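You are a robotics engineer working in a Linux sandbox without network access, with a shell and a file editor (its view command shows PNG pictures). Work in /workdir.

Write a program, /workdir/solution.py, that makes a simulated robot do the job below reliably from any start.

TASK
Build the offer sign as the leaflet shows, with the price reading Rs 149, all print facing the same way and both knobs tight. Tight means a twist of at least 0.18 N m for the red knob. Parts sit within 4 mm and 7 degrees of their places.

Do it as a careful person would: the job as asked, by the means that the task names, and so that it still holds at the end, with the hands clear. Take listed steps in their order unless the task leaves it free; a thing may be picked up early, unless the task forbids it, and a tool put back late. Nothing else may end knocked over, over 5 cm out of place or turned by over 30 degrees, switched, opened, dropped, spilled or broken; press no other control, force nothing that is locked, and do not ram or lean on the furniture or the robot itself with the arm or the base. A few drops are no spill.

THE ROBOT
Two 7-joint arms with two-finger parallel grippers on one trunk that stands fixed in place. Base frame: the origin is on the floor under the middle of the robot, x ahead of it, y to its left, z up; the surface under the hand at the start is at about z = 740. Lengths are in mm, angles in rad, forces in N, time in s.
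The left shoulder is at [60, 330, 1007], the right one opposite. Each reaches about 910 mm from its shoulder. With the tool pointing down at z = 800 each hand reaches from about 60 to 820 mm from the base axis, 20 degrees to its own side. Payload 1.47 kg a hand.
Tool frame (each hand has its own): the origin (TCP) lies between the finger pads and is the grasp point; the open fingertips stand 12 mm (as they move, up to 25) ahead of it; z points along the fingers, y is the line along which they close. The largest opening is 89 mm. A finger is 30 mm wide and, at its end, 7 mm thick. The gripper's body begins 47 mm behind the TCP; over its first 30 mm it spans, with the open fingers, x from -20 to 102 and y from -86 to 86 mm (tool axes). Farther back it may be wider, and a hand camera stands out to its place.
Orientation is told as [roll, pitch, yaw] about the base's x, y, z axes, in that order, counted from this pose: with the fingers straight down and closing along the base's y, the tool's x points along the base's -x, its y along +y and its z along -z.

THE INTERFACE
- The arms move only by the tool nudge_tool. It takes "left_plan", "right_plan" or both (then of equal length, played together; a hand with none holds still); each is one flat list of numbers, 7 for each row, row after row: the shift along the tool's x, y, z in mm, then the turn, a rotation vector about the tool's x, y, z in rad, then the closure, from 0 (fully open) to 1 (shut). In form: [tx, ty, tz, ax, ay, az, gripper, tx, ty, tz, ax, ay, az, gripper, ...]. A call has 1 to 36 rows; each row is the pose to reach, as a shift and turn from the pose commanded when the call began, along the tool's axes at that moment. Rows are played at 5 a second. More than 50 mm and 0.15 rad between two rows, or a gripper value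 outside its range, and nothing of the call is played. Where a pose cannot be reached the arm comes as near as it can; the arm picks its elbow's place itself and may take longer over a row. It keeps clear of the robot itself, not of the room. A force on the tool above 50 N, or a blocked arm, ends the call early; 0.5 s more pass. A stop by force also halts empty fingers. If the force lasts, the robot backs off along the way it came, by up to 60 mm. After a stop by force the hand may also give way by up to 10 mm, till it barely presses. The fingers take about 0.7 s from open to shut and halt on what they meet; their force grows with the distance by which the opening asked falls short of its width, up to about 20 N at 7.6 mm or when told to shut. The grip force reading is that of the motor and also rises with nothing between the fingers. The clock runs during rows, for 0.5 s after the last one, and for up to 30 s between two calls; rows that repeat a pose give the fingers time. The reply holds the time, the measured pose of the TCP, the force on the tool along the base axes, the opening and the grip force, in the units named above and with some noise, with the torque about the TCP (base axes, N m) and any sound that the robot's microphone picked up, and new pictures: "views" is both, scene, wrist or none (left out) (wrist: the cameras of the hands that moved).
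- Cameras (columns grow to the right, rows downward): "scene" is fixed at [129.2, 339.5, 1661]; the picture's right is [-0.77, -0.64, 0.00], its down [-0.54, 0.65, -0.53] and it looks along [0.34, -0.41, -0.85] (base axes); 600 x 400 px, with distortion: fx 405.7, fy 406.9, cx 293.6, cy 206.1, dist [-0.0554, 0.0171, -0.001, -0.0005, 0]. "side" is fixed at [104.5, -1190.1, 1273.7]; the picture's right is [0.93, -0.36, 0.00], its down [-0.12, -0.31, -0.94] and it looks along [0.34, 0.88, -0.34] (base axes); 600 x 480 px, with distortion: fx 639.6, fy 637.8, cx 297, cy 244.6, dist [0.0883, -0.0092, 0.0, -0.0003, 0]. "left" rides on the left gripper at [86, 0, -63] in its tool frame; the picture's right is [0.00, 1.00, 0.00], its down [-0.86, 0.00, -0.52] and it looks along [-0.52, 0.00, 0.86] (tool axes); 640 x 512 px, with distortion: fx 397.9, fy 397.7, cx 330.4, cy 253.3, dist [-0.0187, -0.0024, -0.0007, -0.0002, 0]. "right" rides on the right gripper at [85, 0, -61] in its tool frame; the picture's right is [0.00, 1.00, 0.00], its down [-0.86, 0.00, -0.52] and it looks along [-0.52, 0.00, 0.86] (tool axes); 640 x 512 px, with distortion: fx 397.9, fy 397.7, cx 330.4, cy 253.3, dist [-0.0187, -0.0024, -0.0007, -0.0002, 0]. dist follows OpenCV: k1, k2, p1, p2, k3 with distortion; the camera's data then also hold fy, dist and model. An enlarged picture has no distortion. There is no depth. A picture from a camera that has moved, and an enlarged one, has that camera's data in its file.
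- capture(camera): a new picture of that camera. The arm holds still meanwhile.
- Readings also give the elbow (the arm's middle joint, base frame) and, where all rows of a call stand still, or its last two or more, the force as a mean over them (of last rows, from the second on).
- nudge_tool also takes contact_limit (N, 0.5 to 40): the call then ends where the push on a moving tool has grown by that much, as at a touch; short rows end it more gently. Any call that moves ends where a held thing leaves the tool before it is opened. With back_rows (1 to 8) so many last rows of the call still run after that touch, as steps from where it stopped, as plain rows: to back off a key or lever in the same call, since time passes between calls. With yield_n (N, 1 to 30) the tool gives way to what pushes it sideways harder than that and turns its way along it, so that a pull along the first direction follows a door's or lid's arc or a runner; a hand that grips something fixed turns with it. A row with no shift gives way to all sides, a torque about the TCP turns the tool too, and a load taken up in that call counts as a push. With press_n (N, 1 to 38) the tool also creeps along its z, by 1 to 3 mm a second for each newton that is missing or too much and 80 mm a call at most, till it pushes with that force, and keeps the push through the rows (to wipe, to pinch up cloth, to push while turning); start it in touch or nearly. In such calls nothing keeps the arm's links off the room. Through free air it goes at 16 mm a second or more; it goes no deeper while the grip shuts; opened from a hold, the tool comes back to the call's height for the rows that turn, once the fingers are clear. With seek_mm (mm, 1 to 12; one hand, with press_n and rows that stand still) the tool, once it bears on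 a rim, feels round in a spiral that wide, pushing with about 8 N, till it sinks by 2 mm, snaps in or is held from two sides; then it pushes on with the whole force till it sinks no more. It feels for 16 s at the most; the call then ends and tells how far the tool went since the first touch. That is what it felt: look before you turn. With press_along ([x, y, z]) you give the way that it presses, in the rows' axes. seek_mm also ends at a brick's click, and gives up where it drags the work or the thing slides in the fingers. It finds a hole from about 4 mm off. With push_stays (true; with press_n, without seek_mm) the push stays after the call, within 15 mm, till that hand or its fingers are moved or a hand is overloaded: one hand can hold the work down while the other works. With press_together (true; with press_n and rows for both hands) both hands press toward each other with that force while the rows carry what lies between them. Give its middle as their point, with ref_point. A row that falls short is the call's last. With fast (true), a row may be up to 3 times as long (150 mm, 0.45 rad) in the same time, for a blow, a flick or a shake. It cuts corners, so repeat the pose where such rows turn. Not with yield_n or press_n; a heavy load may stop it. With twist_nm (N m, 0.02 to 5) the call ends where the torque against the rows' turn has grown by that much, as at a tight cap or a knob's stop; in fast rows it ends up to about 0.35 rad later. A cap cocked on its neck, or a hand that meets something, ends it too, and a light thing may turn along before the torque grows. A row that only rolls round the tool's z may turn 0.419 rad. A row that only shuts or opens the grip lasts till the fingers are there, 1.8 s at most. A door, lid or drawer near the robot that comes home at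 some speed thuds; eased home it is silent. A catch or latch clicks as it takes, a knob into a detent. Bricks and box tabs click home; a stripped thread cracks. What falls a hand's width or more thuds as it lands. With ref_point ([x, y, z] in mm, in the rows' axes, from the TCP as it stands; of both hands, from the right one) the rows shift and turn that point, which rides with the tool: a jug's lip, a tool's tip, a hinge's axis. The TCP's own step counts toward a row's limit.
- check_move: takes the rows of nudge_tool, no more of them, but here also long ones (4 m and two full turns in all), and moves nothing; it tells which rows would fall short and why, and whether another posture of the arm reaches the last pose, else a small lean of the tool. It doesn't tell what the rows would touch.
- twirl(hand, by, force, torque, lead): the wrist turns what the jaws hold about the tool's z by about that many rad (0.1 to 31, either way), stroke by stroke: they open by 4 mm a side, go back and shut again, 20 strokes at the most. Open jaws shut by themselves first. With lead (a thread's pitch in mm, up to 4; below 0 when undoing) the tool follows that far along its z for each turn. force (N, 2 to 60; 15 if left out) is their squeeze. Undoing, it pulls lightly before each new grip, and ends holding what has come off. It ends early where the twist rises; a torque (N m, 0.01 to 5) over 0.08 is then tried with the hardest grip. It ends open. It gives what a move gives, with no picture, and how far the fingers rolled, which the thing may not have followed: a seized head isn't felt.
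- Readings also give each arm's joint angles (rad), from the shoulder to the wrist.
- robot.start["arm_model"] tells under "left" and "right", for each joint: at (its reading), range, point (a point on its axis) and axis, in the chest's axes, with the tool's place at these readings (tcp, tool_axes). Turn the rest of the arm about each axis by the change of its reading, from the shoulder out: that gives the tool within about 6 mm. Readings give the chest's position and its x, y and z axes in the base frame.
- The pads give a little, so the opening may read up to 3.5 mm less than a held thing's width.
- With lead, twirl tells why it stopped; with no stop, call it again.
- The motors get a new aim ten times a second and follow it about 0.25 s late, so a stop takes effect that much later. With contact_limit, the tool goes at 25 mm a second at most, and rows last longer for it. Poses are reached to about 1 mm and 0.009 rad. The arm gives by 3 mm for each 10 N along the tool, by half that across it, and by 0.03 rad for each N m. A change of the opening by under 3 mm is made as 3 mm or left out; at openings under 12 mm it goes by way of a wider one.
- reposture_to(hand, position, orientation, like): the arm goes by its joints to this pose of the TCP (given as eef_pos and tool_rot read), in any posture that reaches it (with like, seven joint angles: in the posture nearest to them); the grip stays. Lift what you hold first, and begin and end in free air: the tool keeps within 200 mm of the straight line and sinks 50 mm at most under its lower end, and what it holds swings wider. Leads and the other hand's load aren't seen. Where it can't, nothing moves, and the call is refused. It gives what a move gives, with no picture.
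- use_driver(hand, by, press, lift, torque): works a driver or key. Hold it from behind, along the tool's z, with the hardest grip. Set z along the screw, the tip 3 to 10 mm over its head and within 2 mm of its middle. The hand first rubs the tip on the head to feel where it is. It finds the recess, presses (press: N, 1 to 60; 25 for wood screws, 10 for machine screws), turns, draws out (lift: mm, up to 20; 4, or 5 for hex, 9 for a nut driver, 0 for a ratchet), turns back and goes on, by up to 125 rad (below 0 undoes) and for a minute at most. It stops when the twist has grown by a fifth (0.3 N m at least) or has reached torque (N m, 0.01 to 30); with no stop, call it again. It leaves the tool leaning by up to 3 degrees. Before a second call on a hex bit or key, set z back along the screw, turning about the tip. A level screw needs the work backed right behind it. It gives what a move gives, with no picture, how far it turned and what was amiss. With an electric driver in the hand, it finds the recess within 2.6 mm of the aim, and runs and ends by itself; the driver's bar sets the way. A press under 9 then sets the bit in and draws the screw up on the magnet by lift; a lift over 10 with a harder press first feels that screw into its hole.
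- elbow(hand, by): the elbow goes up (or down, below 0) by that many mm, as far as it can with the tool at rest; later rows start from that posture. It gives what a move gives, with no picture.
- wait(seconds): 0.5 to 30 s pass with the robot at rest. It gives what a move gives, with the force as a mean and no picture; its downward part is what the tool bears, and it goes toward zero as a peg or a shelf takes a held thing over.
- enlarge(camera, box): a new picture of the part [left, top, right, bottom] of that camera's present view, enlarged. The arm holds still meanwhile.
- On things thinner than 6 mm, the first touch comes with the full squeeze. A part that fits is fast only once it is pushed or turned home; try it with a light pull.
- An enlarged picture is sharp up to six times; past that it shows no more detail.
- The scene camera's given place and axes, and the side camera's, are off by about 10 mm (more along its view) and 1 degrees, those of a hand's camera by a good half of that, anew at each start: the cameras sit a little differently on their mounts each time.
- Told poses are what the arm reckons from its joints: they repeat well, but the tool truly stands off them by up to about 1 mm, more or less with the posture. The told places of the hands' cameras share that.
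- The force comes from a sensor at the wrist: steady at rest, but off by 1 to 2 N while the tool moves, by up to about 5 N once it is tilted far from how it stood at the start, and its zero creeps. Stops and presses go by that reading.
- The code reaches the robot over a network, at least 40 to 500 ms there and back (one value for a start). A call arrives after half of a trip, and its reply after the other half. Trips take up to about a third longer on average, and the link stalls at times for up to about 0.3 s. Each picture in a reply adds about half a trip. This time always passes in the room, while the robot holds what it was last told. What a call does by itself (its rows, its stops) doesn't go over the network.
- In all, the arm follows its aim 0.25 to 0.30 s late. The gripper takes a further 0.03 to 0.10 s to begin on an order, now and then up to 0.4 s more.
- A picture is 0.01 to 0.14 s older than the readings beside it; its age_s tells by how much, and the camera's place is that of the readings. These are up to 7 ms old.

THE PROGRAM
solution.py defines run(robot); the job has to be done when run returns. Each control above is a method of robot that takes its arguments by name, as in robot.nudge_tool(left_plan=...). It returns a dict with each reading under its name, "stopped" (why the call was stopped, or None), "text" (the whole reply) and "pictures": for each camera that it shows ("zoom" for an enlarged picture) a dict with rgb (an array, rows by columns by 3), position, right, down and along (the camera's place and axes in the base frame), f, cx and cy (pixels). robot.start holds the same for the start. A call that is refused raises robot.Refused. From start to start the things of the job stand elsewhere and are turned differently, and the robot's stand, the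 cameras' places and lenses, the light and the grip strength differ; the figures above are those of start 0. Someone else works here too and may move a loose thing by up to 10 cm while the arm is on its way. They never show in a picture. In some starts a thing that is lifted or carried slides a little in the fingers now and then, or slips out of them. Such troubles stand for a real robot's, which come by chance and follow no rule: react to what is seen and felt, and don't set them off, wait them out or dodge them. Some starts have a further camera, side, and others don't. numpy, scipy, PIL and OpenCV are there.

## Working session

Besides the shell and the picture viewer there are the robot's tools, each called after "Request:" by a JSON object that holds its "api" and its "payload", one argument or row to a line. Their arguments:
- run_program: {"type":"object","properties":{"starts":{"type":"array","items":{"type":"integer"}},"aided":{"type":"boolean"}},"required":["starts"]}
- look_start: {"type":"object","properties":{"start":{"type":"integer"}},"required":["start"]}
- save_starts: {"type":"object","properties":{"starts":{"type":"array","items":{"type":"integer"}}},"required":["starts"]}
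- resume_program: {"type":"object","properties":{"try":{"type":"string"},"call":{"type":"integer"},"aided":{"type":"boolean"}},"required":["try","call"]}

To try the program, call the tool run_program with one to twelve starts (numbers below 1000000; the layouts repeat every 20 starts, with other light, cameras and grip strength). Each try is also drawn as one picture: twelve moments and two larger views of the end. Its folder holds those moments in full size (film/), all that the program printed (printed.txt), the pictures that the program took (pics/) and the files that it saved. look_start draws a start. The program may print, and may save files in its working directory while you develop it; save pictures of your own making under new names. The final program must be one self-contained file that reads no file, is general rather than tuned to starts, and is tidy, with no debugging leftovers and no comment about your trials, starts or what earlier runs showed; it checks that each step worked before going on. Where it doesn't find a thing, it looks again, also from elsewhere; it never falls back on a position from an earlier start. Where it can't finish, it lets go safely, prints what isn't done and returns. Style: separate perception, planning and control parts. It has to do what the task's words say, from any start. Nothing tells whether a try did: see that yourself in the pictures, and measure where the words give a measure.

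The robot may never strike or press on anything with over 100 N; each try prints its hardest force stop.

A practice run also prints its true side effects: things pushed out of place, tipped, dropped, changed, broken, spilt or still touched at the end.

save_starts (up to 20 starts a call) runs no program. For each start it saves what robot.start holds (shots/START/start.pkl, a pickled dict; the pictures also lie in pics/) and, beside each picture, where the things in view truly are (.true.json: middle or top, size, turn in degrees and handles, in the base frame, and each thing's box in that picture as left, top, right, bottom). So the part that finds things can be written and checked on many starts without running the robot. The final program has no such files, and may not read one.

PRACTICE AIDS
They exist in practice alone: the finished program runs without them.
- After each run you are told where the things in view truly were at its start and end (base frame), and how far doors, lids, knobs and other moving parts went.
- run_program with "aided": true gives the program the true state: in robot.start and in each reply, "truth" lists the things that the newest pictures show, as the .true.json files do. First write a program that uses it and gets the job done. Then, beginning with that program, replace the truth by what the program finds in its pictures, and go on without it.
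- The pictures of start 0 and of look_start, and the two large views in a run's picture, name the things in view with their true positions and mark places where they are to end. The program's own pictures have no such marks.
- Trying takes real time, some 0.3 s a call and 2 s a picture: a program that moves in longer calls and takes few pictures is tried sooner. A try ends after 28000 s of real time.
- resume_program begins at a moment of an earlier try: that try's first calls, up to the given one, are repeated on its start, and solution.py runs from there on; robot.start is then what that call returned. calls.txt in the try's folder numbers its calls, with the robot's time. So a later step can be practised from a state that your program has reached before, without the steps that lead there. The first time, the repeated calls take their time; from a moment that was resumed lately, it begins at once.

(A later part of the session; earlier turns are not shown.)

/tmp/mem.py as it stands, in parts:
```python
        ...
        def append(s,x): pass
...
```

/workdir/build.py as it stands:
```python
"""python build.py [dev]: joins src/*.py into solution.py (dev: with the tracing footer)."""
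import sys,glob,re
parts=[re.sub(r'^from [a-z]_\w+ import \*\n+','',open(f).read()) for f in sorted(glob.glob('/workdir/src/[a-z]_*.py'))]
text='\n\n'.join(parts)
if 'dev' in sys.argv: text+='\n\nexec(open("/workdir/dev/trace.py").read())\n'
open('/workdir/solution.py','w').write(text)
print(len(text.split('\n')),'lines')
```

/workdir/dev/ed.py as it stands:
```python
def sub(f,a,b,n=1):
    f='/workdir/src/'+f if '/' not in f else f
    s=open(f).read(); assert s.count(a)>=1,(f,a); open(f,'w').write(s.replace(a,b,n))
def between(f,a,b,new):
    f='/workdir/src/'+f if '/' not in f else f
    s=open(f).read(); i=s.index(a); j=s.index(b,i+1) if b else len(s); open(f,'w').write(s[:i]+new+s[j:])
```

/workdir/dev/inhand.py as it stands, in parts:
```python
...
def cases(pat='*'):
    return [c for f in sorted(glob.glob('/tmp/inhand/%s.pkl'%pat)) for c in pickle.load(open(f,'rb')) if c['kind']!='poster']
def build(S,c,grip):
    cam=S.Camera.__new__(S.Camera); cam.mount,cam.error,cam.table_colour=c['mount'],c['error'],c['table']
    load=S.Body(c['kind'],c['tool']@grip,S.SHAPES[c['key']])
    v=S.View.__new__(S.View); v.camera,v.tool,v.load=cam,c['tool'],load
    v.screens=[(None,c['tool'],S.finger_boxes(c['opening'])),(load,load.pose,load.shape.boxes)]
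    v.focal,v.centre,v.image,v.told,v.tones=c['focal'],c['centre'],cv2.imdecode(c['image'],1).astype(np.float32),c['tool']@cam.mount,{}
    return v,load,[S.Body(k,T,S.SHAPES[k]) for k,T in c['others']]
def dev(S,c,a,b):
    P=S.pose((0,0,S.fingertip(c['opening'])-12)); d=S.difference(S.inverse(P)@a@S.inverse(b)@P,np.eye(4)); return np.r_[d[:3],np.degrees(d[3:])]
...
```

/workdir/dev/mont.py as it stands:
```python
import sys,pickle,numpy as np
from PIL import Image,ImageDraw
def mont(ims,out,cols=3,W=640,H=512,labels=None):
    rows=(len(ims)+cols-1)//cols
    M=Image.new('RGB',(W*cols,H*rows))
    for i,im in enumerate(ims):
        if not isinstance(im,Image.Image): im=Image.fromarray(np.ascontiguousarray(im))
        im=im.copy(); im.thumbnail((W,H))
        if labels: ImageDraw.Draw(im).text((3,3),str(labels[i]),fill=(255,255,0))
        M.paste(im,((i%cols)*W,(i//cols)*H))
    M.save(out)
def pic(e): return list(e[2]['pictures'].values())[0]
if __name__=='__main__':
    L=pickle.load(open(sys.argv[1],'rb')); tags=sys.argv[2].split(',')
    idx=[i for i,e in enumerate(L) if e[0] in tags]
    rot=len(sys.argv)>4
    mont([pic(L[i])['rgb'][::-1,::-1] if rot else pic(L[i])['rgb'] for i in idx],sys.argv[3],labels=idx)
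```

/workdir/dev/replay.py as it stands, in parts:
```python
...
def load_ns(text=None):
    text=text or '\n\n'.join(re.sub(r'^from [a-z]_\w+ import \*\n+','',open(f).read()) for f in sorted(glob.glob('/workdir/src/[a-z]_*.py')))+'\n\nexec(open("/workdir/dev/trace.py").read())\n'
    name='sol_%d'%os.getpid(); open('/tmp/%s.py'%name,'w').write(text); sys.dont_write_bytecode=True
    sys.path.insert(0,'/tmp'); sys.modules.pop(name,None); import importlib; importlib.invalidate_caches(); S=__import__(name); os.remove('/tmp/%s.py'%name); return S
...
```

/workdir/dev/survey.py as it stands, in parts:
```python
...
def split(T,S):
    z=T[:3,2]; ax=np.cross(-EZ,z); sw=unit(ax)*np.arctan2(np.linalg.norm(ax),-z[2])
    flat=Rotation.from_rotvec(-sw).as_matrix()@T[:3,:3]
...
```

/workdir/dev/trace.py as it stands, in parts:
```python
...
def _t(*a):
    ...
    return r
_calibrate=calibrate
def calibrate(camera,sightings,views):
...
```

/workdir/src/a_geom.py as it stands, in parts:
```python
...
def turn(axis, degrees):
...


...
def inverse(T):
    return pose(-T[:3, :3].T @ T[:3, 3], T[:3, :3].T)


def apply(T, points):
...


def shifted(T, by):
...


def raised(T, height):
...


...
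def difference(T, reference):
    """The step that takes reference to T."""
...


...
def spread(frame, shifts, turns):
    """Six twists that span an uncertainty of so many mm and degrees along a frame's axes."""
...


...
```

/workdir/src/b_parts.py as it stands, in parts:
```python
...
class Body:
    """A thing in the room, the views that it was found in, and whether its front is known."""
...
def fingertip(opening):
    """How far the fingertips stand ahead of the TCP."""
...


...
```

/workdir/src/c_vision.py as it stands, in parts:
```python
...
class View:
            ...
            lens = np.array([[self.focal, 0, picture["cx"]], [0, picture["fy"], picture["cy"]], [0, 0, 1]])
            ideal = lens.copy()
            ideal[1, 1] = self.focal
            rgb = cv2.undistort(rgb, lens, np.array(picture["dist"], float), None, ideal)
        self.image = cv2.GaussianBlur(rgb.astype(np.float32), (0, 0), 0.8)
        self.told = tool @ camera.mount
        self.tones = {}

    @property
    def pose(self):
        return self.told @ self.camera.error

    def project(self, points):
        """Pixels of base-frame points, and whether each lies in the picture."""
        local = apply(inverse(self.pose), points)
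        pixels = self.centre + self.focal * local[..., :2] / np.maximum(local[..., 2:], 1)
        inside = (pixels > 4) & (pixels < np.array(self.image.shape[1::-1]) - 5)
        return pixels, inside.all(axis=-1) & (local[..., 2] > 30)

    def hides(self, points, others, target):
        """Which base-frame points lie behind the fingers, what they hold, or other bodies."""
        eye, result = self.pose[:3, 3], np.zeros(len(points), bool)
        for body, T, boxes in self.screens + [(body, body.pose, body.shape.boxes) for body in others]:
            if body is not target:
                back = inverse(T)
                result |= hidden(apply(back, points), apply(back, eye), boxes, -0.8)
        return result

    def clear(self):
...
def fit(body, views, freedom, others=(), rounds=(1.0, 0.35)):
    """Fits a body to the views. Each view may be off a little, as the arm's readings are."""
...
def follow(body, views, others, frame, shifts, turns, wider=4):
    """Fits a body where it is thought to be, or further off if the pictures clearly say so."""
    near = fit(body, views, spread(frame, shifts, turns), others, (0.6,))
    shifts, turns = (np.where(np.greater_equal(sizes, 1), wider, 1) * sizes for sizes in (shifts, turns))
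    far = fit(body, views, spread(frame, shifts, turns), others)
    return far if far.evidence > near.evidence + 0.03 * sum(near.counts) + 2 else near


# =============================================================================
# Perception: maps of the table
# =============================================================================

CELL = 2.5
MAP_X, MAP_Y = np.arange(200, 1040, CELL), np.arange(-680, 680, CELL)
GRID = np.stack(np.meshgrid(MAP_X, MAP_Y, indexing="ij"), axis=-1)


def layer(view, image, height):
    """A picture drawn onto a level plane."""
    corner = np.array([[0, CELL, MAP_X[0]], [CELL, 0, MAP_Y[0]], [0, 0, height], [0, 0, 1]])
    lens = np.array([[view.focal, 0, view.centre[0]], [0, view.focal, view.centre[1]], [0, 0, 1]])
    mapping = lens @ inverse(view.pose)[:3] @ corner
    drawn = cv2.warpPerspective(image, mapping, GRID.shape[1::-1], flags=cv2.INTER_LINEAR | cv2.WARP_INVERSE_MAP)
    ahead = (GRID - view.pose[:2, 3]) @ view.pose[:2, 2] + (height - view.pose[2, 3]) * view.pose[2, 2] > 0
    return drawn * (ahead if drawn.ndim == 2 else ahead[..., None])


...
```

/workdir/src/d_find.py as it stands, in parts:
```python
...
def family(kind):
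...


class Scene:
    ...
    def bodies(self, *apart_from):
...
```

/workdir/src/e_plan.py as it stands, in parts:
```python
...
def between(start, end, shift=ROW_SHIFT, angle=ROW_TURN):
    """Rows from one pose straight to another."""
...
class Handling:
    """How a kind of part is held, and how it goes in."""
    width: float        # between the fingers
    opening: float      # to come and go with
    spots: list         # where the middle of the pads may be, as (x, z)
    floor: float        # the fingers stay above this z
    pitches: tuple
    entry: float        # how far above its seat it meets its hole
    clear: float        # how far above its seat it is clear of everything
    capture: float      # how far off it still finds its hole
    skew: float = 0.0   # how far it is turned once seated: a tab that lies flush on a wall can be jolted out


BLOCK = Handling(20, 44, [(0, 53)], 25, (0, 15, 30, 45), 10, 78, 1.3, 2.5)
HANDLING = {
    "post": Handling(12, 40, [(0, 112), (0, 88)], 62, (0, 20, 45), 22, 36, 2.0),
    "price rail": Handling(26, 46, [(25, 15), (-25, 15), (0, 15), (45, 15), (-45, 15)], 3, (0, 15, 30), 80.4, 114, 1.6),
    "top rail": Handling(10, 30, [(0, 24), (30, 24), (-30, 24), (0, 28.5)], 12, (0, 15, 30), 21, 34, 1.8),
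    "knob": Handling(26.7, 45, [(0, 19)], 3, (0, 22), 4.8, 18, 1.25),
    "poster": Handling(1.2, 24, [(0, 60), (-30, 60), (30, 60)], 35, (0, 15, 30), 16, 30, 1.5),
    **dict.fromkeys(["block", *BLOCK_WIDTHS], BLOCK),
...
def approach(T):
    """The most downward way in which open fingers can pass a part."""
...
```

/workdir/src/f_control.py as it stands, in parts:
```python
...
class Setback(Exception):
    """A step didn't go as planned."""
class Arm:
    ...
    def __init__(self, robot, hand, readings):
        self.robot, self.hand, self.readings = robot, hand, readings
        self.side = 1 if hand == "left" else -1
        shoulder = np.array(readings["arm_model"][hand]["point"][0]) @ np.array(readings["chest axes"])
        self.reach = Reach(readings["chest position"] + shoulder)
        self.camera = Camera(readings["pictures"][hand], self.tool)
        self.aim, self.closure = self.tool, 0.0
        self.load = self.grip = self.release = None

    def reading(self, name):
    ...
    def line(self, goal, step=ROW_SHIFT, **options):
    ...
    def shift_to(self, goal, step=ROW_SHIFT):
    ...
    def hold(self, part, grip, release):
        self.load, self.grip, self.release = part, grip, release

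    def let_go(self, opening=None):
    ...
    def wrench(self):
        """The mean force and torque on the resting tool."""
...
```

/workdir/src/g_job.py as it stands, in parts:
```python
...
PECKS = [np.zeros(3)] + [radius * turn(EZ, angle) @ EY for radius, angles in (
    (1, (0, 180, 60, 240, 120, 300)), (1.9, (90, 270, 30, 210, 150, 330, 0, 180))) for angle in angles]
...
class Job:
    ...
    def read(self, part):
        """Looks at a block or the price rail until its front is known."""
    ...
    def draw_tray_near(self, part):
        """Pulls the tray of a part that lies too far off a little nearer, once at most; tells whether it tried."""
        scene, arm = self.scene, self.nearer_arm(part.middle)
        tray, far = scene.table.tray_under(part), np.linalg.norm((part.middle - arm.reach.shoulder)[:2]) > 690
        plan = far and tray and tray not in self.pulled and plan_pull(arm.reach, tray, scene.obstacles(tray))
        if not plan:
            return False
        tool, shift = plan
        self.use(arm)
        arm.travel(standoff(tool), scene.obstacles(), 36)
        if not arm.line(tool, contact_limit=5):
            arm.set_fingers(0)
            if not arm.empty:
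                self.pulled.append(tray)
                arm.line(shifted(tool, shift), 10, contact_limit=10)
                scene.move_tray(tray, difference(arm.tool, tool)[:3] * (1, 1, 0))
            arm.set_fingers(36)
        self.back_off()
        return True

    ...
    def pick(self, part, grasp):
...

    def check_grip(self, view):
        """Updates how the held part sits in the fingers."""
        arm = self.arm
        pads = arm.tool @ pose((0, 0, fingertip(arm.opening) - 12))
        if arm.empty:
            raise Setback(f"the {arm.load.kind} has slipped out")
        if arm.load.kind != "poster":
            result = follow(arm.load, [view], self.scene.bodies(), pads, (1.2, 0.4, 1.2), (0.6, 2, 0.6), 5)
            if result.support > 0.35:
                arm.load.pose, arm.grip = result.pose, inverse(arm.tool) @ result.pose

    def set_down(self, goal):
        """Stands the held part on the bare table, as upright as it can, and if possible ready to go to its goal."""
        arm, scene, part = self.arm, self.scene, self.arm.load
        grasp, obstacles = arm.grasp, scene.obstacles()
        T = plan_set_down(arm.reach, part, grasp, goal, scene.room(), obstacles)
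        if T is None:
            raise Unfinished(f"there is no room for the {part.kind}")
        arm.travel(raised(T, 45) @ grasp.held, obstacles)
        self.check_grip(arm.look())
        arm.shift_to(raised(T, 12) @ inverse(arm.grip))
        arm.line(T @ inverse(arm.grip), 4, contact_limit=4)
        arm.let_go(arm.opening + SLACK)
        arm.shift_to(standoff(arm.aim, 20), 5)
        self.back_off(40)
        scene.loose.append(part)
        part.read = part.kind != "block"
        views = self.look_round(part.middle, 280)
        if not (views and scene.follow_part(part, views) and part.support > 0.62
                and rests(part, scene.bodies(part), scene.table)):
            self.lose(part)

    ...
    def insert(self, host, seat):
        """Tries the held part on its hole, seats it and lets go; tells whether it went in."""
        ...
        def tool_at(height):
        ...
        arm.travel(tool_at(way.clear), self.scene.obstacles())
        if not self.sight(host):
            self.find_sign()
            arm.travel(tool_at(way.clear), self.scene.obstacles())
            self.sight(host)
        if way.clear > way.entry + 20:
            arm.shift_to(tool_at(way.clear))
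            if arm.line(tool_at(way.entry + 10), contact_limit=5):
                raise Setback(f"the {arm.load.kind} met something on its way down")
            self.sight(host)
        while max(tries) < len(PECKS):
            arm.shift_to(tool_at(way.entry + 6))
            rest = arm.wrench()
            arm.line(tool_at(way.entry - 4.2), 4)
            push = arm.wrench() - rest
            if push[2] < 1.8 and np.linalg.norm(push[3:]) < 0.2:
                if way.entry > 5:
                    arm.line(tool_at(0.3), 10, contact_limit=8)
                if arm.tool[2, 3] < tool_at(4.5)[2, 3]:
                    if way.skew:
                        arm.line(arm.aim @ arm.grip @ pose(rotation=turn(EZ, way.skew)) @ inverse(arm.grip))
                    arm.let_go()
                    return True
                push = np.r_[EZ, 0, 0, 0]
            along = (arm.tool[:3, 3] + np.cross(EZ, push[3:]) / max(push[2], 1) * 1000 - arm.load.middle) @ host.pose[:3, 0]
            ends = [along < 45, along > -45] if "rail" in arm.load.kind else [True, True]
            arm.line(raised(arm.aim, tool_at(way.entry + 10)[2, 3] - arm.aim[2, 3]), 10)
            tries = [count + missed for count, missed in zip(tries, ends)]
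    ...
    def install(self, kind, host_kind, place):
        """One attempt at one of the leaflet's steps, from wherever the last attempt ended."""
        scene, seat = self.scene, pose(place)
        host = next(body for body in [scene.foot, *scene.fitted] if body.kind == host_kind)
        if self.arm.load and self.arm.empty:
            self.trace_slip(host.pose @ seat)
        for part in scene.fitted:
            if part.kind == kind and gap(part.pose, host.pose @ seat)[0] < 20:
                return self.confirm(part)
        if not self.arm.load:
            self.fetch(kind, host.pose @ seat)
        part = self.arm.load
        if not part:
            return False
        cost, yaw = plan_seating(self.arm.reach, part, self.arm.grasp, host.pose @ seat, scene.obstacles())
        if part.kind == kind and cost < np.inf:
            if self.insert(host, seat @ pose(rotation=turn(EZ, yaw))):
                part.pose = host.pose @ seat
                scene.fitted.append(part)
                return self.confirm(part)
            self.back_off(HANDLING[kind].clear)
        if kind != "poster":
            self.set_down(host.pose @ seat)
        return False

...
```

```bash
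cd /workdir; cat > dev/inhand_syn.py <<'E'
"""Synthetic slides: the prior is moved, the truth is the grip at the pick. Usage: variant-file [family]"""
import sys; sys.path.insert(0,'/workdir/dev')
from inhand import *
import collections
S=load_ns(); S.follow=S._follow; S.fit=S._fit
if sys.argv[1]!='src': exec(open(sys.argv[1]).read(),S.__dict__)
H=collections.defaultdict(list)
for c in cases():
    if len(sys.argv)<3 or S.family(c['kind']) in sys.argv[2].split(','): H[c['run'],c['hold']].append(c)
rng=np.random.default_rng(1); E=collections.defaultdict(list); bad=[]
for k,v in H.items():
    fam=S.family(v[0]['kind']); v=v[:3 if fam in('block','price rail') else 2]
    d=np.array([dev(S,c,c['post'],c['first']) for c in v[:2]])
    if len(v)<2 or abs(d[:,2]).max()>1.4 or abs(d[:,4]).max()>2.2 or (v[1]['tool']@v[1]['first'])[2,2]<0.98: continue
    pts=[(-100,0,0),(100,0,0)] if 'rail' in fam else [(0,0,0)]
    for n,c in enumerate(v):
        for mode in ('still','slid')+(('long',) if fam=='post' else ()):
            P=c['tool']@S.pose((0,0,S.fingertip(c['opening'])-12)); T=c['tool']@c['first']
            s,r=(0,0) if mode=='still' else (rng.uniform(3,7) if mode=='slid' else rng.uniform(12,30),rng.normal()*(4 if 'rail' in fam else 1))
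            prior=S.raised(P@S.pose(rotation=S.turn(S.EY,r))@S.inverse(P)@T,s)
            view,load,others=build(S,c,S.inverse(c['tool'])@prior)
            res=S.follow_held(load,view,others,P); new=res.pose if res.support>0.35 else prior
            e=S.apply(S.inverse(T)@new,pts)-pts; e=(np.abs(e[:,:2]).max(),np.abs(e[:,2]).max())
            E[fam,mode,'low' if n==2 else 'free'].append(e)
            if e[0]>2.5 or e[1]>3.5: bad.append((k[0],c['call'],fam,mode,n,round(s,1),np.round(e,1).tolist(),round(res.shares[0],2)))
for k,e in sorted(E.items()):
    e=np.array(e); print('%-28s n%3d  xy p50 %.1f p90 %.1f max %.1f >1.5: %2d | z p50 %.1f p90 %.1f max %.1f >3: %d'%(' '.join(k),len(e),*np.percentile(e[:,0],[50,90,100]),(e[:,0]>1.5).sum(),*np.percentile(e[:,1],[50,90,100]),(e[:,1]>3).sum()))
pickle.dump(bad,open('/tmp/ih_bad.pkl','wb'))
E
cat > /tmp/va.py <<'E'
def follow_held(part, view, others, pads):
    return follow(part, [view], others, pads, (1.2, 0.4, 1.2), (0.6, 2, 0.6), 5)
E
cat > /tmp/vb.py <<'E'
def follow_held(part, view, others, pads):
    sway = 5 if "rail" in part.kind else 1
    down = np.array([*approach(pads), 0, 0, 0])
    best = fit(part, [view], spread(pads, 0.4, (0.4, 0.3, 0.4)), others, ())
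    slide = spread(pads, (0.7, 0.4, 0.7), (0.6, sway, 0.6))
    slide[:, np.abs(down[:3] @ pads[:3, :3]).argmax()] = 6 * down
    for freedom in (slide, spread(pads, (6, 0.4, 6), (0.6, 10, 0.6))):
        other = fit(part, [view], freedom, others)
        if other.shares[0] > best.shares[0] + 0.12:
            best = other
    return best
E
export OMP_NUM_THREADS=1 OPENBLAS_NUM_THREADS=1; (python dev/inhand_syn.py /tmp/va.py > /tmp/va.txt &) ; python dev/inhand_syn.py /tmp/vb.py > /tmp/vb.txt; sleep 5; cat /tmp/va.txt; echo; cat /tmp/vb.txt
```

```text
block slid free              n174  xy p50 0.7 p90 1.9 max 5.9 >1.5: 27 | z p50 0.6 p90 3.3 max 7.0 >3: 20
block slid low               n 82  xy p50 2.2 p90 3.8 max 8.8 >1.5: 52 | z p50 1.2 p90 5.2 max 7.8 >3: 16
block still free             n174  xy p50 0.4 p90 1.0 max 1.9 >1.5:  2 | z p50 0.3 p90 0.7 max 3.6 >3: 1
block still low              n 82  xy p50 0.8 p90 2.4 max 16.2 >1.5: 27 | z p50 0.4 p90 1.5 max 14.5 >3: 2
knob slid free               n 94  xy p50 0.5 p90 1.1 max 2.0 >1.5:  4 | z p50 0.5 p90 1.3 max 4.6 >3: 1
knob still free              n 94  xy p50 0.3 p90 0.7 max 1.7 >1.5:  1 | z p50 0.3 p90 0.7 max 1.9 >3: 0
post long free               n 92  xy p50 4.0 p90 9.7 max 14.3 >1.5: 75 | z p50 7.4 p90 25.9 max 29.7 >3: 82
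post slid free               n 92  xy p50 0.6 p90 1.3 max 10.2 >1.5:  8 | z p50 0.5 p90 1.8 max 4.9 >3: 5
post still free              n 92  xy p50 0.5 p90 1.3 max 2.4 >1.5:  8 | z p50 0.2 p90 0.6 max 2.1 >3: 0
price rail slid free         n 44  xy p50 0.8 p90 1.4 max 1.8 >1.5:  2 | z p50 0.8 p90 1.8 max 5.2 >3: 3
price rail slid low          n 18  xy p50 1.0 p90 1.4 max 3.8 >1.5:  1 | z p50 0.8 p90 1.9 max 29.0 >3: 1
price rail still free        n 44  xy p50 0.7 p90 1.2 max 1.4 >1.5:  0 | z p50 0.7 p90 1.4 max 3.2 >3: 2
price rail still low         n 18  xy p50 0.7 p90 1.2 max 1.3 >1.5:  0 | z p50 0.7 p90 1.0 max 1.3 >3: 0
top rail slid free           n 40  xy p50 0.7 p90 1.7 max 3.9 >1.5:  6 | z p50 4.1 p90 8.1 max 12.7 >3: 27
top rail still free          n 40  xy p50 0.5 p90 0.8 max 1.3 >1.5:  0 | z p50 1.1 p90 4.2 max 8.1 >3: 6

block slid free              n174  xy p50 0.5 p90 1.3 max 5.9 >1.5: 10 | z p50 0.5 p90 1.3 max 8.5 >3: 4
block slid low               n 82  xy p50 0.6 p90 2.3 max 8.8 >1.5: 21 | z p50 0.7 p90 3.3 max 6.7 >3: 10
block still free             n174  xy p50 0.2 p90 0.4 max 0.9 >1.5:  0 | z p50 0.1 p90 0.3 max 3.0 >3: 1
block still low              n 82  xy p50 0.2 p90 1.3 max 3.9 >1.5:  8 | z p50 0.2 p90 1.3 max 2.8 >3: 0
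knob slid free               n 94  xy p50 0.3 p90 0.6 max 2.0 >1.5:  1 | z p50 0.3 p90 0.8 max 2.2 >3: 0
knob still free              n 94  xy p50 0.1 p90 0.2 max 0.4 >1.5:  0 | z p50 0.1 p90 0.2 max 0.4 >3: 0
post long free               n 92  xy p50 1.1 p90 3.5 max 6.2 >1.5: 35 | z p50 2.9 p90 27.9 max 45.7 >3: 46
post slid free               n 92  xy p50 0.5 p90 1.3 max 2.5 >1.5:  7 | z p50 0.3 p90 1.0 max 5.2 >3: 2
post still free              n 92  xy p50 0.3 p90 0.7 max 2.3 >1.5:  4 | z p50 0.0 p90 0.1 max 3.1 >3: 1
price rail slid free         n 44  xy p50 0.5 p90 0.8 max 1.3 >1.5:  0 | z p50 0.8 p90 1.6 max 3.1 >3: 2
price rail slid low          n 18  xy p50 0.4 p90 0.8 max 0.9 >1.5:  0 | z p50 0.8 p90 1.3 max 4.3 >3: 1
price rail still free        n 44  xy p50 0.3 p90 0.7 max 1.4 >1.5:  0 | z p50 0.4 p90 1.2 max 3.2 >3: 1
price rail still low         n 18  xy p50 0.2 p90 0.4 max 0.8 >1.5:  0 | z p50 0.4 p90 0.7 max 0.7 >3: 0
top rail slid free           n 40  xy p50 0.6 p90 2.0 max 3.5 >1.5:  8 | z p50 2.8 p90 9.0 max 18.7 >3: 20
top rail still free          n 40  xy p50 0.2 p90 0.5 max 1.0 >1.5:  0 | z p50 0.3 p90 0.7 max 7.8 >3: 1
```

```bash
cd /workdir; cat > /tmp/vc.py <<'E'
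import os
M1,M2,SW,CR=[float(x) for x in os.environ.get('PAR','0.12,0.12,1,0.7').split(',')]
def follow_held(part, view, others, pads):
    down = approach(pads)
    frame = pose(pads[:3, 3], np.c_[np.cross(pads[:3, 1], down), pads[:3, 1], down])
    travel = (part.top - pads[2, 3] + 12) / 2
    best = fit(part, [view], spread(frame, 0.4, (0.4, 0.3, 0.4)), others, ())
    for start, shifts, sway, margin in ((4, (CR, 0.4, 3), 5 if part.kind == "price rail" else SW, M1),
                                (travel, (2, 0.4, travel / 2), 3, M2), (0, (5, 0.4, 5), 10, M2)):
        slid = Body(part.kind, shifted(part.pose, start * down), part.shape)
        view.screens[1] = (slid, *view.screens[1][1:]); view.load=slid
        other = fit(slid, [view], spread(frame, shifts, (0.6, sway, 0.6)), others)
        if other.shares[0] > best.shares[0] + margin:
            best = other
    return best
E
export OMP_NUM_THREADS=1 OPENBLAS_NUM_THREADS=1; (PAR=0.08,0.15,0.6,0.5 python dev/inhand_syn.py /tmp/vc.py > /tmp/va.txt &) ; python dev/inhand_syn.py /tmp/vc.py > /tmp/vb.txt; sleep 8; cat /tmp/vb.txt; echo; cat /tmp/va.txt
```

```text
block slid free              n174  xy p50 0.5 p90 1.2 max 7.1 >1.5:  7 | z p50 0.5 p90 1.2 max 4.2 >3: 2
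block slid low               n 82  xy p50 0.7 p90 2.2 max 3.7 >1.5: 23 | z p50 0.7 p90 4.2 max 29.1 >3: 12
block still free             n174  xy p50 0.2 p90 0.4 max 1.8 >1.5:  1 | z p50 0.1 p90 0.3 max 2.9 >3: 0
block still low              n 82  xy p50 0.2 p90 1.1 max 3.3 >1.5:  6 | z p50 0.2 p90 1.6 max 25.3 >3: 4
knob slid free               n 94  xy p50 0.2 p90 0.6 max 2.0 >1.5:  1 | z p50 0.4 p90 0.8 max 2.2 >3: 0
knob still free              n 94  xy p50 0.1 p90 0.2 max 0.4 >1.5:  0 | z p50 0.1 p90 0.2 max 0.4 >3: 0
post long free               n 92  xy p50 0.5 p90 1.5 max 4.0 >1.5: 12 | z p50 0.4 p90 1.8 max 28.0 >3: 7
post slid free               n 92  xy p50 0.5 p90 1.3 max 2.5 >1.5:  7 | z p50 0.3 p90 0.9 max 5.2 >3: 2
post still free              n 92  xy p50 0.3 p90 0.7 max 2.2 >1.5:  4 | z p50 0.0 p90 0.2 max 3.2 >3: 1
price rail slid free         n 44  xy p50 0.5 p90 0.8 max 1.3 >1.5:  0 | z p50 0.8 p90 1.6 max 3.6 >3: 2
price rail slid low          n 18  xy p50 0.5 p90 0.8 max 1.0 >1.5:  0 | z p50 0.8 p90 1.5 max 4.1 >3: 1
price rail still free        n 44  xy p50 0.3 p90 0.7 max 1.4 >1.5:  0 | z p50 0.4 p90 1.2 max 3.2 >3: 1
price rail still low         n 18  xy p50 0.2 p90 0.4 max 0.9 >1.5:  0 | z p50 0.4 p90 0.7 max 0.7 >3: 0
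top rail slid free           n 40  xy p50 0.5 p90 2.1 max 4.7 >1.5:  6 | z p50 3.3 p90 9.8 max 18.9 >3: 21
top rail still free          n 40  xy p50 0.2 p90 0.5 max 1.1 >1.5:  0 | z p50 0.3 p90 0.7 max 4.4 >3: 1

block slid free              n174  xy p50 0.4 p90 1.1 max 3.9 >1.5:  7 | z p50 0.4 p90 1.0 max 6.7 >3: 2
block slid low               n 82  xy p50 0.5 p90 2.0 max 3.7 >1.5: 17 | z p50 0.6 p90 4.3 max 25.6 >3: 11
block still free             n174  xy p50 0.2 p90 0.4 max 2.5 >1.5:  1 | z p50 0.1 p90 0.7 max 3.3 >3: 1
block still low              n 82  xy p50 0.2 p90 1.0 max 3.0 >1.5:  4 | z p50 0.2 p90 1.2 max 25.3 >3: 4
knob slid free               n 94  xy p50 0.2 p90 0.5 max 2.0 >1.5:  1 | z p50 0.4 p90 0.7 max 2.2 >3: 0
knob still free              n 94  xy p50 0.1 p90 0.2 max 0.4 >1.5:  0 | z p50 0.1 p90 0.2 max 0.4 >3: 0
post long free               n 92  xy p50 0.5 p90 2.1 max 4.0 >1.5: 12 | z p50 0.4 p90 1.8 max 28.0 >3: 5
post slid free               n 92  xy p50 0.6 p90 1.8 max 4.8 >1.5: 10 | z p50 0.3 p90 1.0 max 5.2 >3: 1
post still free              n 92  xy p50 0.3 p90 0.7 max 1.9 >1.5:  4 | z p50 0.1 p90 0.2 max 3.0 >3: 0
price rail slid free         n 44  xy p50 0.4 p90 0.6 max 1.3 >1.5:  0 | z p50 0.8 p90 1.6 max 3.1 >3: 2
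price rail slid low          n 18  xy p50 0.3 p90 0.6 max 0.7 >1.5:  0 | z p50 0.8 p90 1.7 max 4.0 >3: 1
price rail still free        n 44  xy p50 0.3 p90 0.6 max 0.8 >1.5:  0 | z p50 0.4 p90 1.4 max 3.4 >3: 2
price rail still low         n 18  xy p50 0.2 p90 0.4 max 0.7 >1.5:  0 | z p50 0.4 p90 0.7 max 0.8 >3: 0
top rail slid free           n 40  xy p50 0.7 p90 2.1 max 4.7 >1.5:  7 | z p50 4.7 p90 13.3 max 19.6 >3: 26
top rail still free          n 40  xy p50 0.2 p90 0.5 max 1.1 >1.5:  0 | z p50 0.3 p90 1.3 max 3.1 >3: 1
```

```bash
cd /workdir; cat > /tmp/vc.py <<'E'
import os
M1,M2,SW,CR,MIN=[float(x) for x in os.environ.get('PAR','0.9,1.3,0.8,0.6,40').split(',')]
def follow_held(part, view, others, pads):
    down = approach(pads)
    frame = pose(pads[:3, 3], np.c_[np.cross(pads[:3, 1], down), pads[:3, 1], down])
    travel = (part.top - pads[2, 3] + 12) / 2
    best = fit(part, [view], spread(frame, 0.3, (0.4, 0.25, 0.4)), others, ())
    if best.counts[0] < MIN:
        best.pose = part.pose
        return best
    for start, shifts, sway, margin in ((3, (CR, 0.4, 3), 4 if "rail" in part.kind else SW, M1),
                                (travel, (2, 0.4, travel / 2), 3, M2), (0, (5, 0.4, 5), 10, M2)):
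        slid = Body(part.kind, shifted(part.pose, start * down), part.shape)
        view.screens[1] = (slid, *view.screens[1][1:]); view.load=slid
        other = fit(slid, [view], spread(frame, shifts, (0.6, sway, 0.6)), others)
        if other.shares[0] > best.shares[0] + margin / np.sqrt(other.counts[0] + 1):
            best = other
    return best
E
export OMP_NUM_THREADS=1 OPENBLAS_NUM_THREADS=1; (PAR=0.6,1.3,0.8,0.6,30 python dev/inhand_syn.py /tmp/vc.py > /tmp/va.txt &) ; python dev/inhand_syn.py /tmp/vc.py > /tmp/vb.txt; sleep 12; cat /tmp/vb.txt; echo; cat /tmp/va.txt; python - <<'E'
import pickle,numpy as np
r=pickle.load(open('/tmp/ih_v1.pkl','rb'))
for n in (0,1,2): print(n,np.percentile([x['count'] for x in r if x['kind'] in('Rs','1','4','9') and x['n']==n],[0,5,25,50,75,95]).round())
print('knob',np.percentile([x['count'] for x in r if x['kind']=='knob'],[0,5,25,50]).round())
E
```

```text
block slid free              n174  xy p50 0.4 p90 1.2 max 3.9 >1.5:  7 | z p50 0.5 p90 1.1 max 6.7 >3: 2
block slid low               n 82  xy p50 0.4 p90 1.9 max 2.8 >1.5: 14 | z p50 0.9 p90 5.7 max 6.9 >3: 24
block still free             n174  xy p50 0.1 p90 0.4 max 1.3 >1.5:  0 | z p50 0.1 p90 0.6 max 3.3 >3: 1
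block still low              n 82  xy p50 0.1 p90 0.2 max 1.7 >1.5:  1 | z p50 0.1 p90 0.4 max 2.8 >3: 0
knob slid free               n 94  xy p50 0.3 p90 0.6 max 0.9 >1.5:  0 | z p50 0.4 p90 0.8 max 1.1 >3: 0
knob still free              n 94  xy p50 0.1 p90 0.2 max 0.3 >1.5:  0 | z p50 0.1 p90 0.2 max 0.3 >3: 0
post long free               n 92  xy p50 0.5 p90 1.5 max 4.0 >1.5: 10 | z p50 0.4 p90 1.8 max 28.0 >3: 6
post slid free               n 92  xy p50 0.6 p90 1.6 max 4.7 >1.5: 10 | z p50 0.3 p90 1.1 max 5.2 >3: 2
post still free              n 92  xy p50 0.3 p90 0.7 max 2.1 >1.5:  4 | z p50 0.0 p90 0.2 max 3.0 >3: 1
price rail slid free         n 44  xy p50 0.4 p90 0.8 max 1.6 >1.5:  1 | z p50 0.7 p90 1.5 max 3.1 >3: 2
price rail slid low          n 18  xy p50 0.4 p90 0.8 max 1.2 >1.5:  0 | z p50 0.7 p90 1.3 max 4.1 >3: 1
price rail still free        n 44  xy p50 0.3 p90 0.7 max 0.8 >1.5:  0 | z p50 0.4 p90 1.5 max 3.1 >3: 1
price rail still low         n 18  xy p50 0.2 p90 0.4 max 0.7 >1.5:  0 | z p50 0.3 p90 0.7 max 1.4 >3: 0
top rail slid free           n 40  xy p50 0.5 p90 1.3 max 2.8 >1.5:  3 | z p50 2.7 p90 7.7 max 14.0 >3: 18
top rail still free          n 40  xy p50 0.3 p90 0.7 max 1.0 >1.5:  0 | z p50 0.2 p90 3.0 max 5.1 >3: 4

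block slid free              n174  xy p50 0.4 p90 1.2 max 3.9 >1.5:  7 | z p50 0.5 p90 1.1 max 6.7 >3: 2
block slid low               n 82  xy p50 0.4 p90 1.8 max 2.8 >1.5: 13 | z p50 0.9 p90 5.7 max 6.9 >3: 22
block still free             n174  xy p50 0.1 p90 0.4 max 1.3 >1.5:  0 | z p50 0.1 p90 0.7 max 3.3 >3: 1
block still low              n 82  xy p50 0.1 p90 0.7 max 3.6 >1.5:  3 | z p50 0.1 p90 1.0 max 2.8 >3: 0
knob slid free               n 94  xy p50 0.3 p90 0.6 max 0.9 >1.5:  0 | z p50 0.4 p90 0.8 max 1.1 >3: 0
knob still free              n 94  xy p50 0.1 p90 0.2 max 0.7 >1.5:  0 | z p50 0.1 p90 0.2 max 0.7 >3: 0
post long free               n 92  xy p50 0.5 p90 1.5 max 4.0 >1.5: 10 | z p50 0.4 p90 1.8 max 28.0 >3: 6
post slid free               n 92  xy p50 0.6 p90 1.6 max 4.7 >1.5: 10 | z p50 0.3 p90 1.0 max 4.5 >3: 1
post still free              n 92  xy p50 0.3 p90 0.9 max 2.1 >1.5:  4 | z p50 0.0 p90 0.5 max 3.0 >3: 1
price rail slid free         n 44  xy p50 0.4 p90 0.8 max 1.6 >1.5:  1 | z p50 0.7 p90 1.5 max 3.1 >3: 2
price rail slid low          n 18  xy p50 0.4 p90 0.8 max 1.2 >1.5:  0 | z p50 0.7 p90 1.3 max 4.1 >3: 1
price rail still free        n 44  xy p50 0.3 p90 0.7 max 0.9 >1.5:  0 | z p50 0.4 p90 1.5 max 3.1 >3: 1
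price rail still low         n 18  xy p50 0.2 p90 0.4 max 0.7 >1.5:  0 | z p50 0.4 p90 0.9 max 1.4 >3: 0
top rail slid free           n 40  xy p50 0.5 p90 1.3 max 2.8 >1.5:  3 | z p50 2.7 p90 7.7 max 14.0 >3: 18
top rail still free          n 40  xy p50 0.3 p90 0.8 max 1.0 >1.5:  0 | z p50 0.2 p90 3.7 max 5.8 >3: 5
0 [ 50.  51.  78. 100. 155. 161.]
1 [ 50.  51.  78. 101. 155. 161.]
2 [ 13.  13.  39.  74.  92. 132.]
knob [ 53.  54. 108. 110.]
```

```bash
cd /workdir; python - <<'E'
import sys; sys.path.insert(0,'/workdir/dev')
from ed import *
sub('c_vision.py','''    return far if far.evidence > near.evidence + 0.03 * sum(near.counts) + 2 else near
''','''    return far if far.evidence > near.evidence + 0.03 * sum(near.counts) + 2 else near


def follow_held(part, view, others, pads):
    """Updates a held part's pose from the hand's view; the z axis of the pads' frame is the way in which it can slide.

    It counts as unmoved unless a short slide, a long one or any move at all explains clearly more of the picture.
    """
    before, room = part.pose, part.top - pads[2, 3] + 12
    sway = 0.8 + 0.15 * abs((part.middle - pads[:3, 3]) @ pads[:3, 0])
    best = fit(part, [view], spread(pads, 0.3, (0.4, 0.25, 0.4)), others, ())
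    if best.counts[0] < 40:
        return
    for slide, shifts, pitch, margin in ((3, (0.6, 0.4, 3), sway, 0.9), (room / 2, (2, 0.4, room / 4), 3, 1.3),
                                         (0, (5, 0.4, 5), 10, 1.3)):
        part.pose = shifted(before, slide * pads[:3, 2])
        moved = fit(part, [view], spread(pads, shifts, (0.6, pitch, 0.6)), others)
        if moved.shares[0] > best.shares[0] + margin / np.sqrt(moved.counts[0] + 1):
            best = moved
    part.pose = best.pose if best.support > 0.35 else before
''')
sub('f_control.py','''        self.load = self.grip = self.release = None
''','''        self.load = self.grip = self.width = self.release = None
''')
sub('f_control.py','''    @property
    def twist(self):''','''    @property
    def firm(self):
        """Whether the fingers still hold the part by the faces on which they closed."""
        return abs(self.opening - self.width) < 3

    @property
    def pads(self):
        """A frame between the pads, with y along their closing and z as nearly downward as can be."""
        tool = self.tool @ pose((0, 0, fingertip(self.opening) - 12))
        return pose(tool[:3, 3], np.c_[np.cross(tool[:3, 1], approach(tool)), tool[:3, 1], approach(tool)])

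    @property
    def twist(self):''')
sub('f_control.py','''        self.load, self.grip, self.release = part, grip, release
''','''        self.load, self.grip, self.width, self.release = part, grip, self.opening, release
''')
between('g_job.py','    def check_grip(self, view):','    def set_down(','''    def check_grip(self, view):
        """Updates how the held part sits in the fingers. The poster shows edge-on only."""
        arm = self.arm
        if arm.empty:
            raise Setback(f"the {arm.load.kind} has slipped out")
        if arm.load.kind != "poster":
            follow_held(arm.load, view, self.scene.bodies(), arm.pads)
            arm.grip = inverse(arm.tool) @ arm.load.pose

''')
sub('g_job.py','arm.shift_to(raised(T, 12) @ inverse(arm.grip))','arm.shift_to(raised(T, 12 if arm.firm else 45) @ inverse(arm.grip))')
sub('g_job.py','''                raise Setback(f"the {arm.load.kind} met something on its way down")
''','''                return False
''')
sub('g_job.py','''        while max(tries) < len(PECKS):
            arm.shift_to(tool_at(way.entry + 6))
            rest = arm.wrench()
            arm.line(tool_at(way.entry - 4.2), 4)
            push = arm.wrench() - rest
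            if push[2] < 1.8 and np.linalg.norm(push[3:]) < 0.2:
                if way.entry > 5:
                    arm.line(tool_at(0.3), 10, contact_limit=8)
                if arm.tool[2, 3] < tool_at(4.5)[2, 3]:
''','''        while arm.firm and max(tries) < len(PECKS):
            arm.shift_to(tool_at(way.entry + 6))
            rest = arm.wrench()
            blocked = arm.line(tool_at(way.entry - 4.2), 4, contact_limit=22)
            push, slide = arm.wrench() - rest, arm.tool[2, 3] - tool_at(way.entry)[2, 3]
            if slide > 2.5:
                arm.grip = inverse(arm.tool) @ raised(arm.load.pose, -slide)
            elif not blocked and push[2] < 1.8 and np.linalg.norm(push[3:]) < 0.2:
                if way.entry > 5:
                    arm.line(tool_at(0.3), 10, contact_limit=8)
                if arm.tool[2, 3] < tool_at(way.home)[2, 3]:
''')
sub('g_job.py','if part.kind == kind and cost < np.inf:\n            if self.insert','if part.kind == kind and cost < np.inf and self.arm.firm:\n            if self.insert')
sub('e_plan.py','''    skew: float = 0.0 ''','''    home: float = 4.5   # from how far above its seat it may be let go
    skew: float = 0.0 ''')
sub('e_plan.py','10, 78, 1.3, 2.5)','10, 78, 1.3, skew=2.5)')
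sub('e_plan.py','(0, 20, 45), 22, 36, 2.0)','(0, 20, 45), 22, 70, 2.0, home=9)')
sub('e_plan.py','21, 34, 1.8)','21, 34, 1.8, home=11)')
sub('e_plan.py','16, 30, 1.5)','16, 30, 1.5, home=11)')
# dev tracing of the held part
sub('/workdir/dev/trace.py',"_calibrate=calibrate","""if 'follow_held' in globals():
    _follow_held=follow_held
    def follow_held(part,view,others,pads):
        b=part.pose; _LAST[0]=None; _follow_held(part,view,others,pads); d=difference(inverse(pads)@part.pose@inverse(b)@pads,np.eye(4))
        _t('follow',part.kind,'s%.2f held n%d'%(_LAST[0].shares[0],_LAST[0].counts[0]),'d',np.round(d[:3],1),np.round(np.degrees(d[3:]),1))
_calibrate=calibrate""")
E
sed -i 's/res=S.follow_held(load,view,others,P); new=res.pose if res.support>0.35 else prior/dn=S.approach(P); S._follow_held(load,view,others,S.pose(P[:3,3],np.c_[np.cross(P[:3,1],dn),P[:3,1],dn])); new=load.pose/; s/,round(res.shares\[0\],2)))/))/; s/(4 if .rail. in fam else 1))/(4 if fam=="price rail" else 1))/' dev/inhand_syn.py; OMP_NUM_THREADS=1 python dev/inhand_syn.py src
```

```text
block slid free              n174  xy p50 0.4 p90 1.2 max 3.9 >1.5:  7 | z p50 0.5 p90 1.3 max 6.7 >3: 4
block slid low               n 82  xy p50 0.5 p90 1.9 max 2.8 >1.5: 14 | z p50 0.9 p90 5.7 max 6.9 >3: 24
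block still free             n174  xy p50 0.1 p90 0.4 max 1.3 >1.5:  0 | z p50 0.1 p90 0.7 max 2.6 >3: 0
block still low              n 82  xy p50 0.1 p90 0.2 max 1.8 >1.5:  1 | z p50 0.1 p90 0.4 max 2.8 >3: 0
knob slid free               n 94  xy p50 0.2 p90 0.5 max 0.9 >1.5:  0 | z p50 0.4 p90 0.8 max 1.1 >3: 0
knob still free              n 94  xy p50 0.1 p90 0.2 max 0.3 >1.5:  0 | z p50 0.1 p90 0.2 max 0.3 >3: 0
post long free               n 92  xy p50 0.5 p90 1.5 max 4.0 >1.5: 10 | z p50 0.4 p90 1.5 max 28.0 >3: 6
post slid free               n 92  xy p50 0.5 p90 1.3 max 2.6 >1.5:  6 | z p50 0.3 p90 0.9 max 5.2 >3: 1
post still free              n 92  xy p50 0.3 p90 0.7 max 2.2 >1.5:  4 | z p50 0.0 p90 0.2 max 3.0 >3: 1
price rail slid free         n 44  xy p50 0.4 p90 0.8 max 1.6 >1.5:  1 | z p50 0.8 p90 1.5 max 3.7 >3: 1
price rail slid low          n 18  xy p50 0.5 p90 0.8 max 1.2 >1.5:  0 | z p50 0.7 p90 1.8 max 4.2 >3: 1
price rail still free        n 44  xy p50 0.3 p90 0.7 max 0.8 >1.5:  0 | z p50 0.4 p90 1.6 max 3.2 >3: 2
price rail still low         n 18  xy p50 0.2 p90 0.4 max 0.8 >1.5:  0 | z p50 0.3 p90 0.7 max 1.3 >3: 0
top rail slid free           n 40  xy p50 0.4 p90 0.8 max 1.1 >1.5:  0 | z p50 1.8 p90 5.1 max 7.9 >3: 11
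top rail still free          n 40  xy p50 0.3 p90 0.6 max 1.1 >1.5:  0 | z p50 0.2 p90 2.3 max 5.1 >3: 3
```

```bash
cd /workdir; python build.py dev; python -c "import ast;ast.parse(open('solution.py').read())"; ls dev/stop.txt dev/patch.py 2>&1 | head -2; free -m | head -2
```

```text
2312 lines
ls: cannot access 'dev/stop.txt': No such file or directory
ls: cannot access 'dev/patch.py': No such file or directory
               total        used        free      shared  buff/cache   available
Mem:            3984         401        3355          13         465        3583
```

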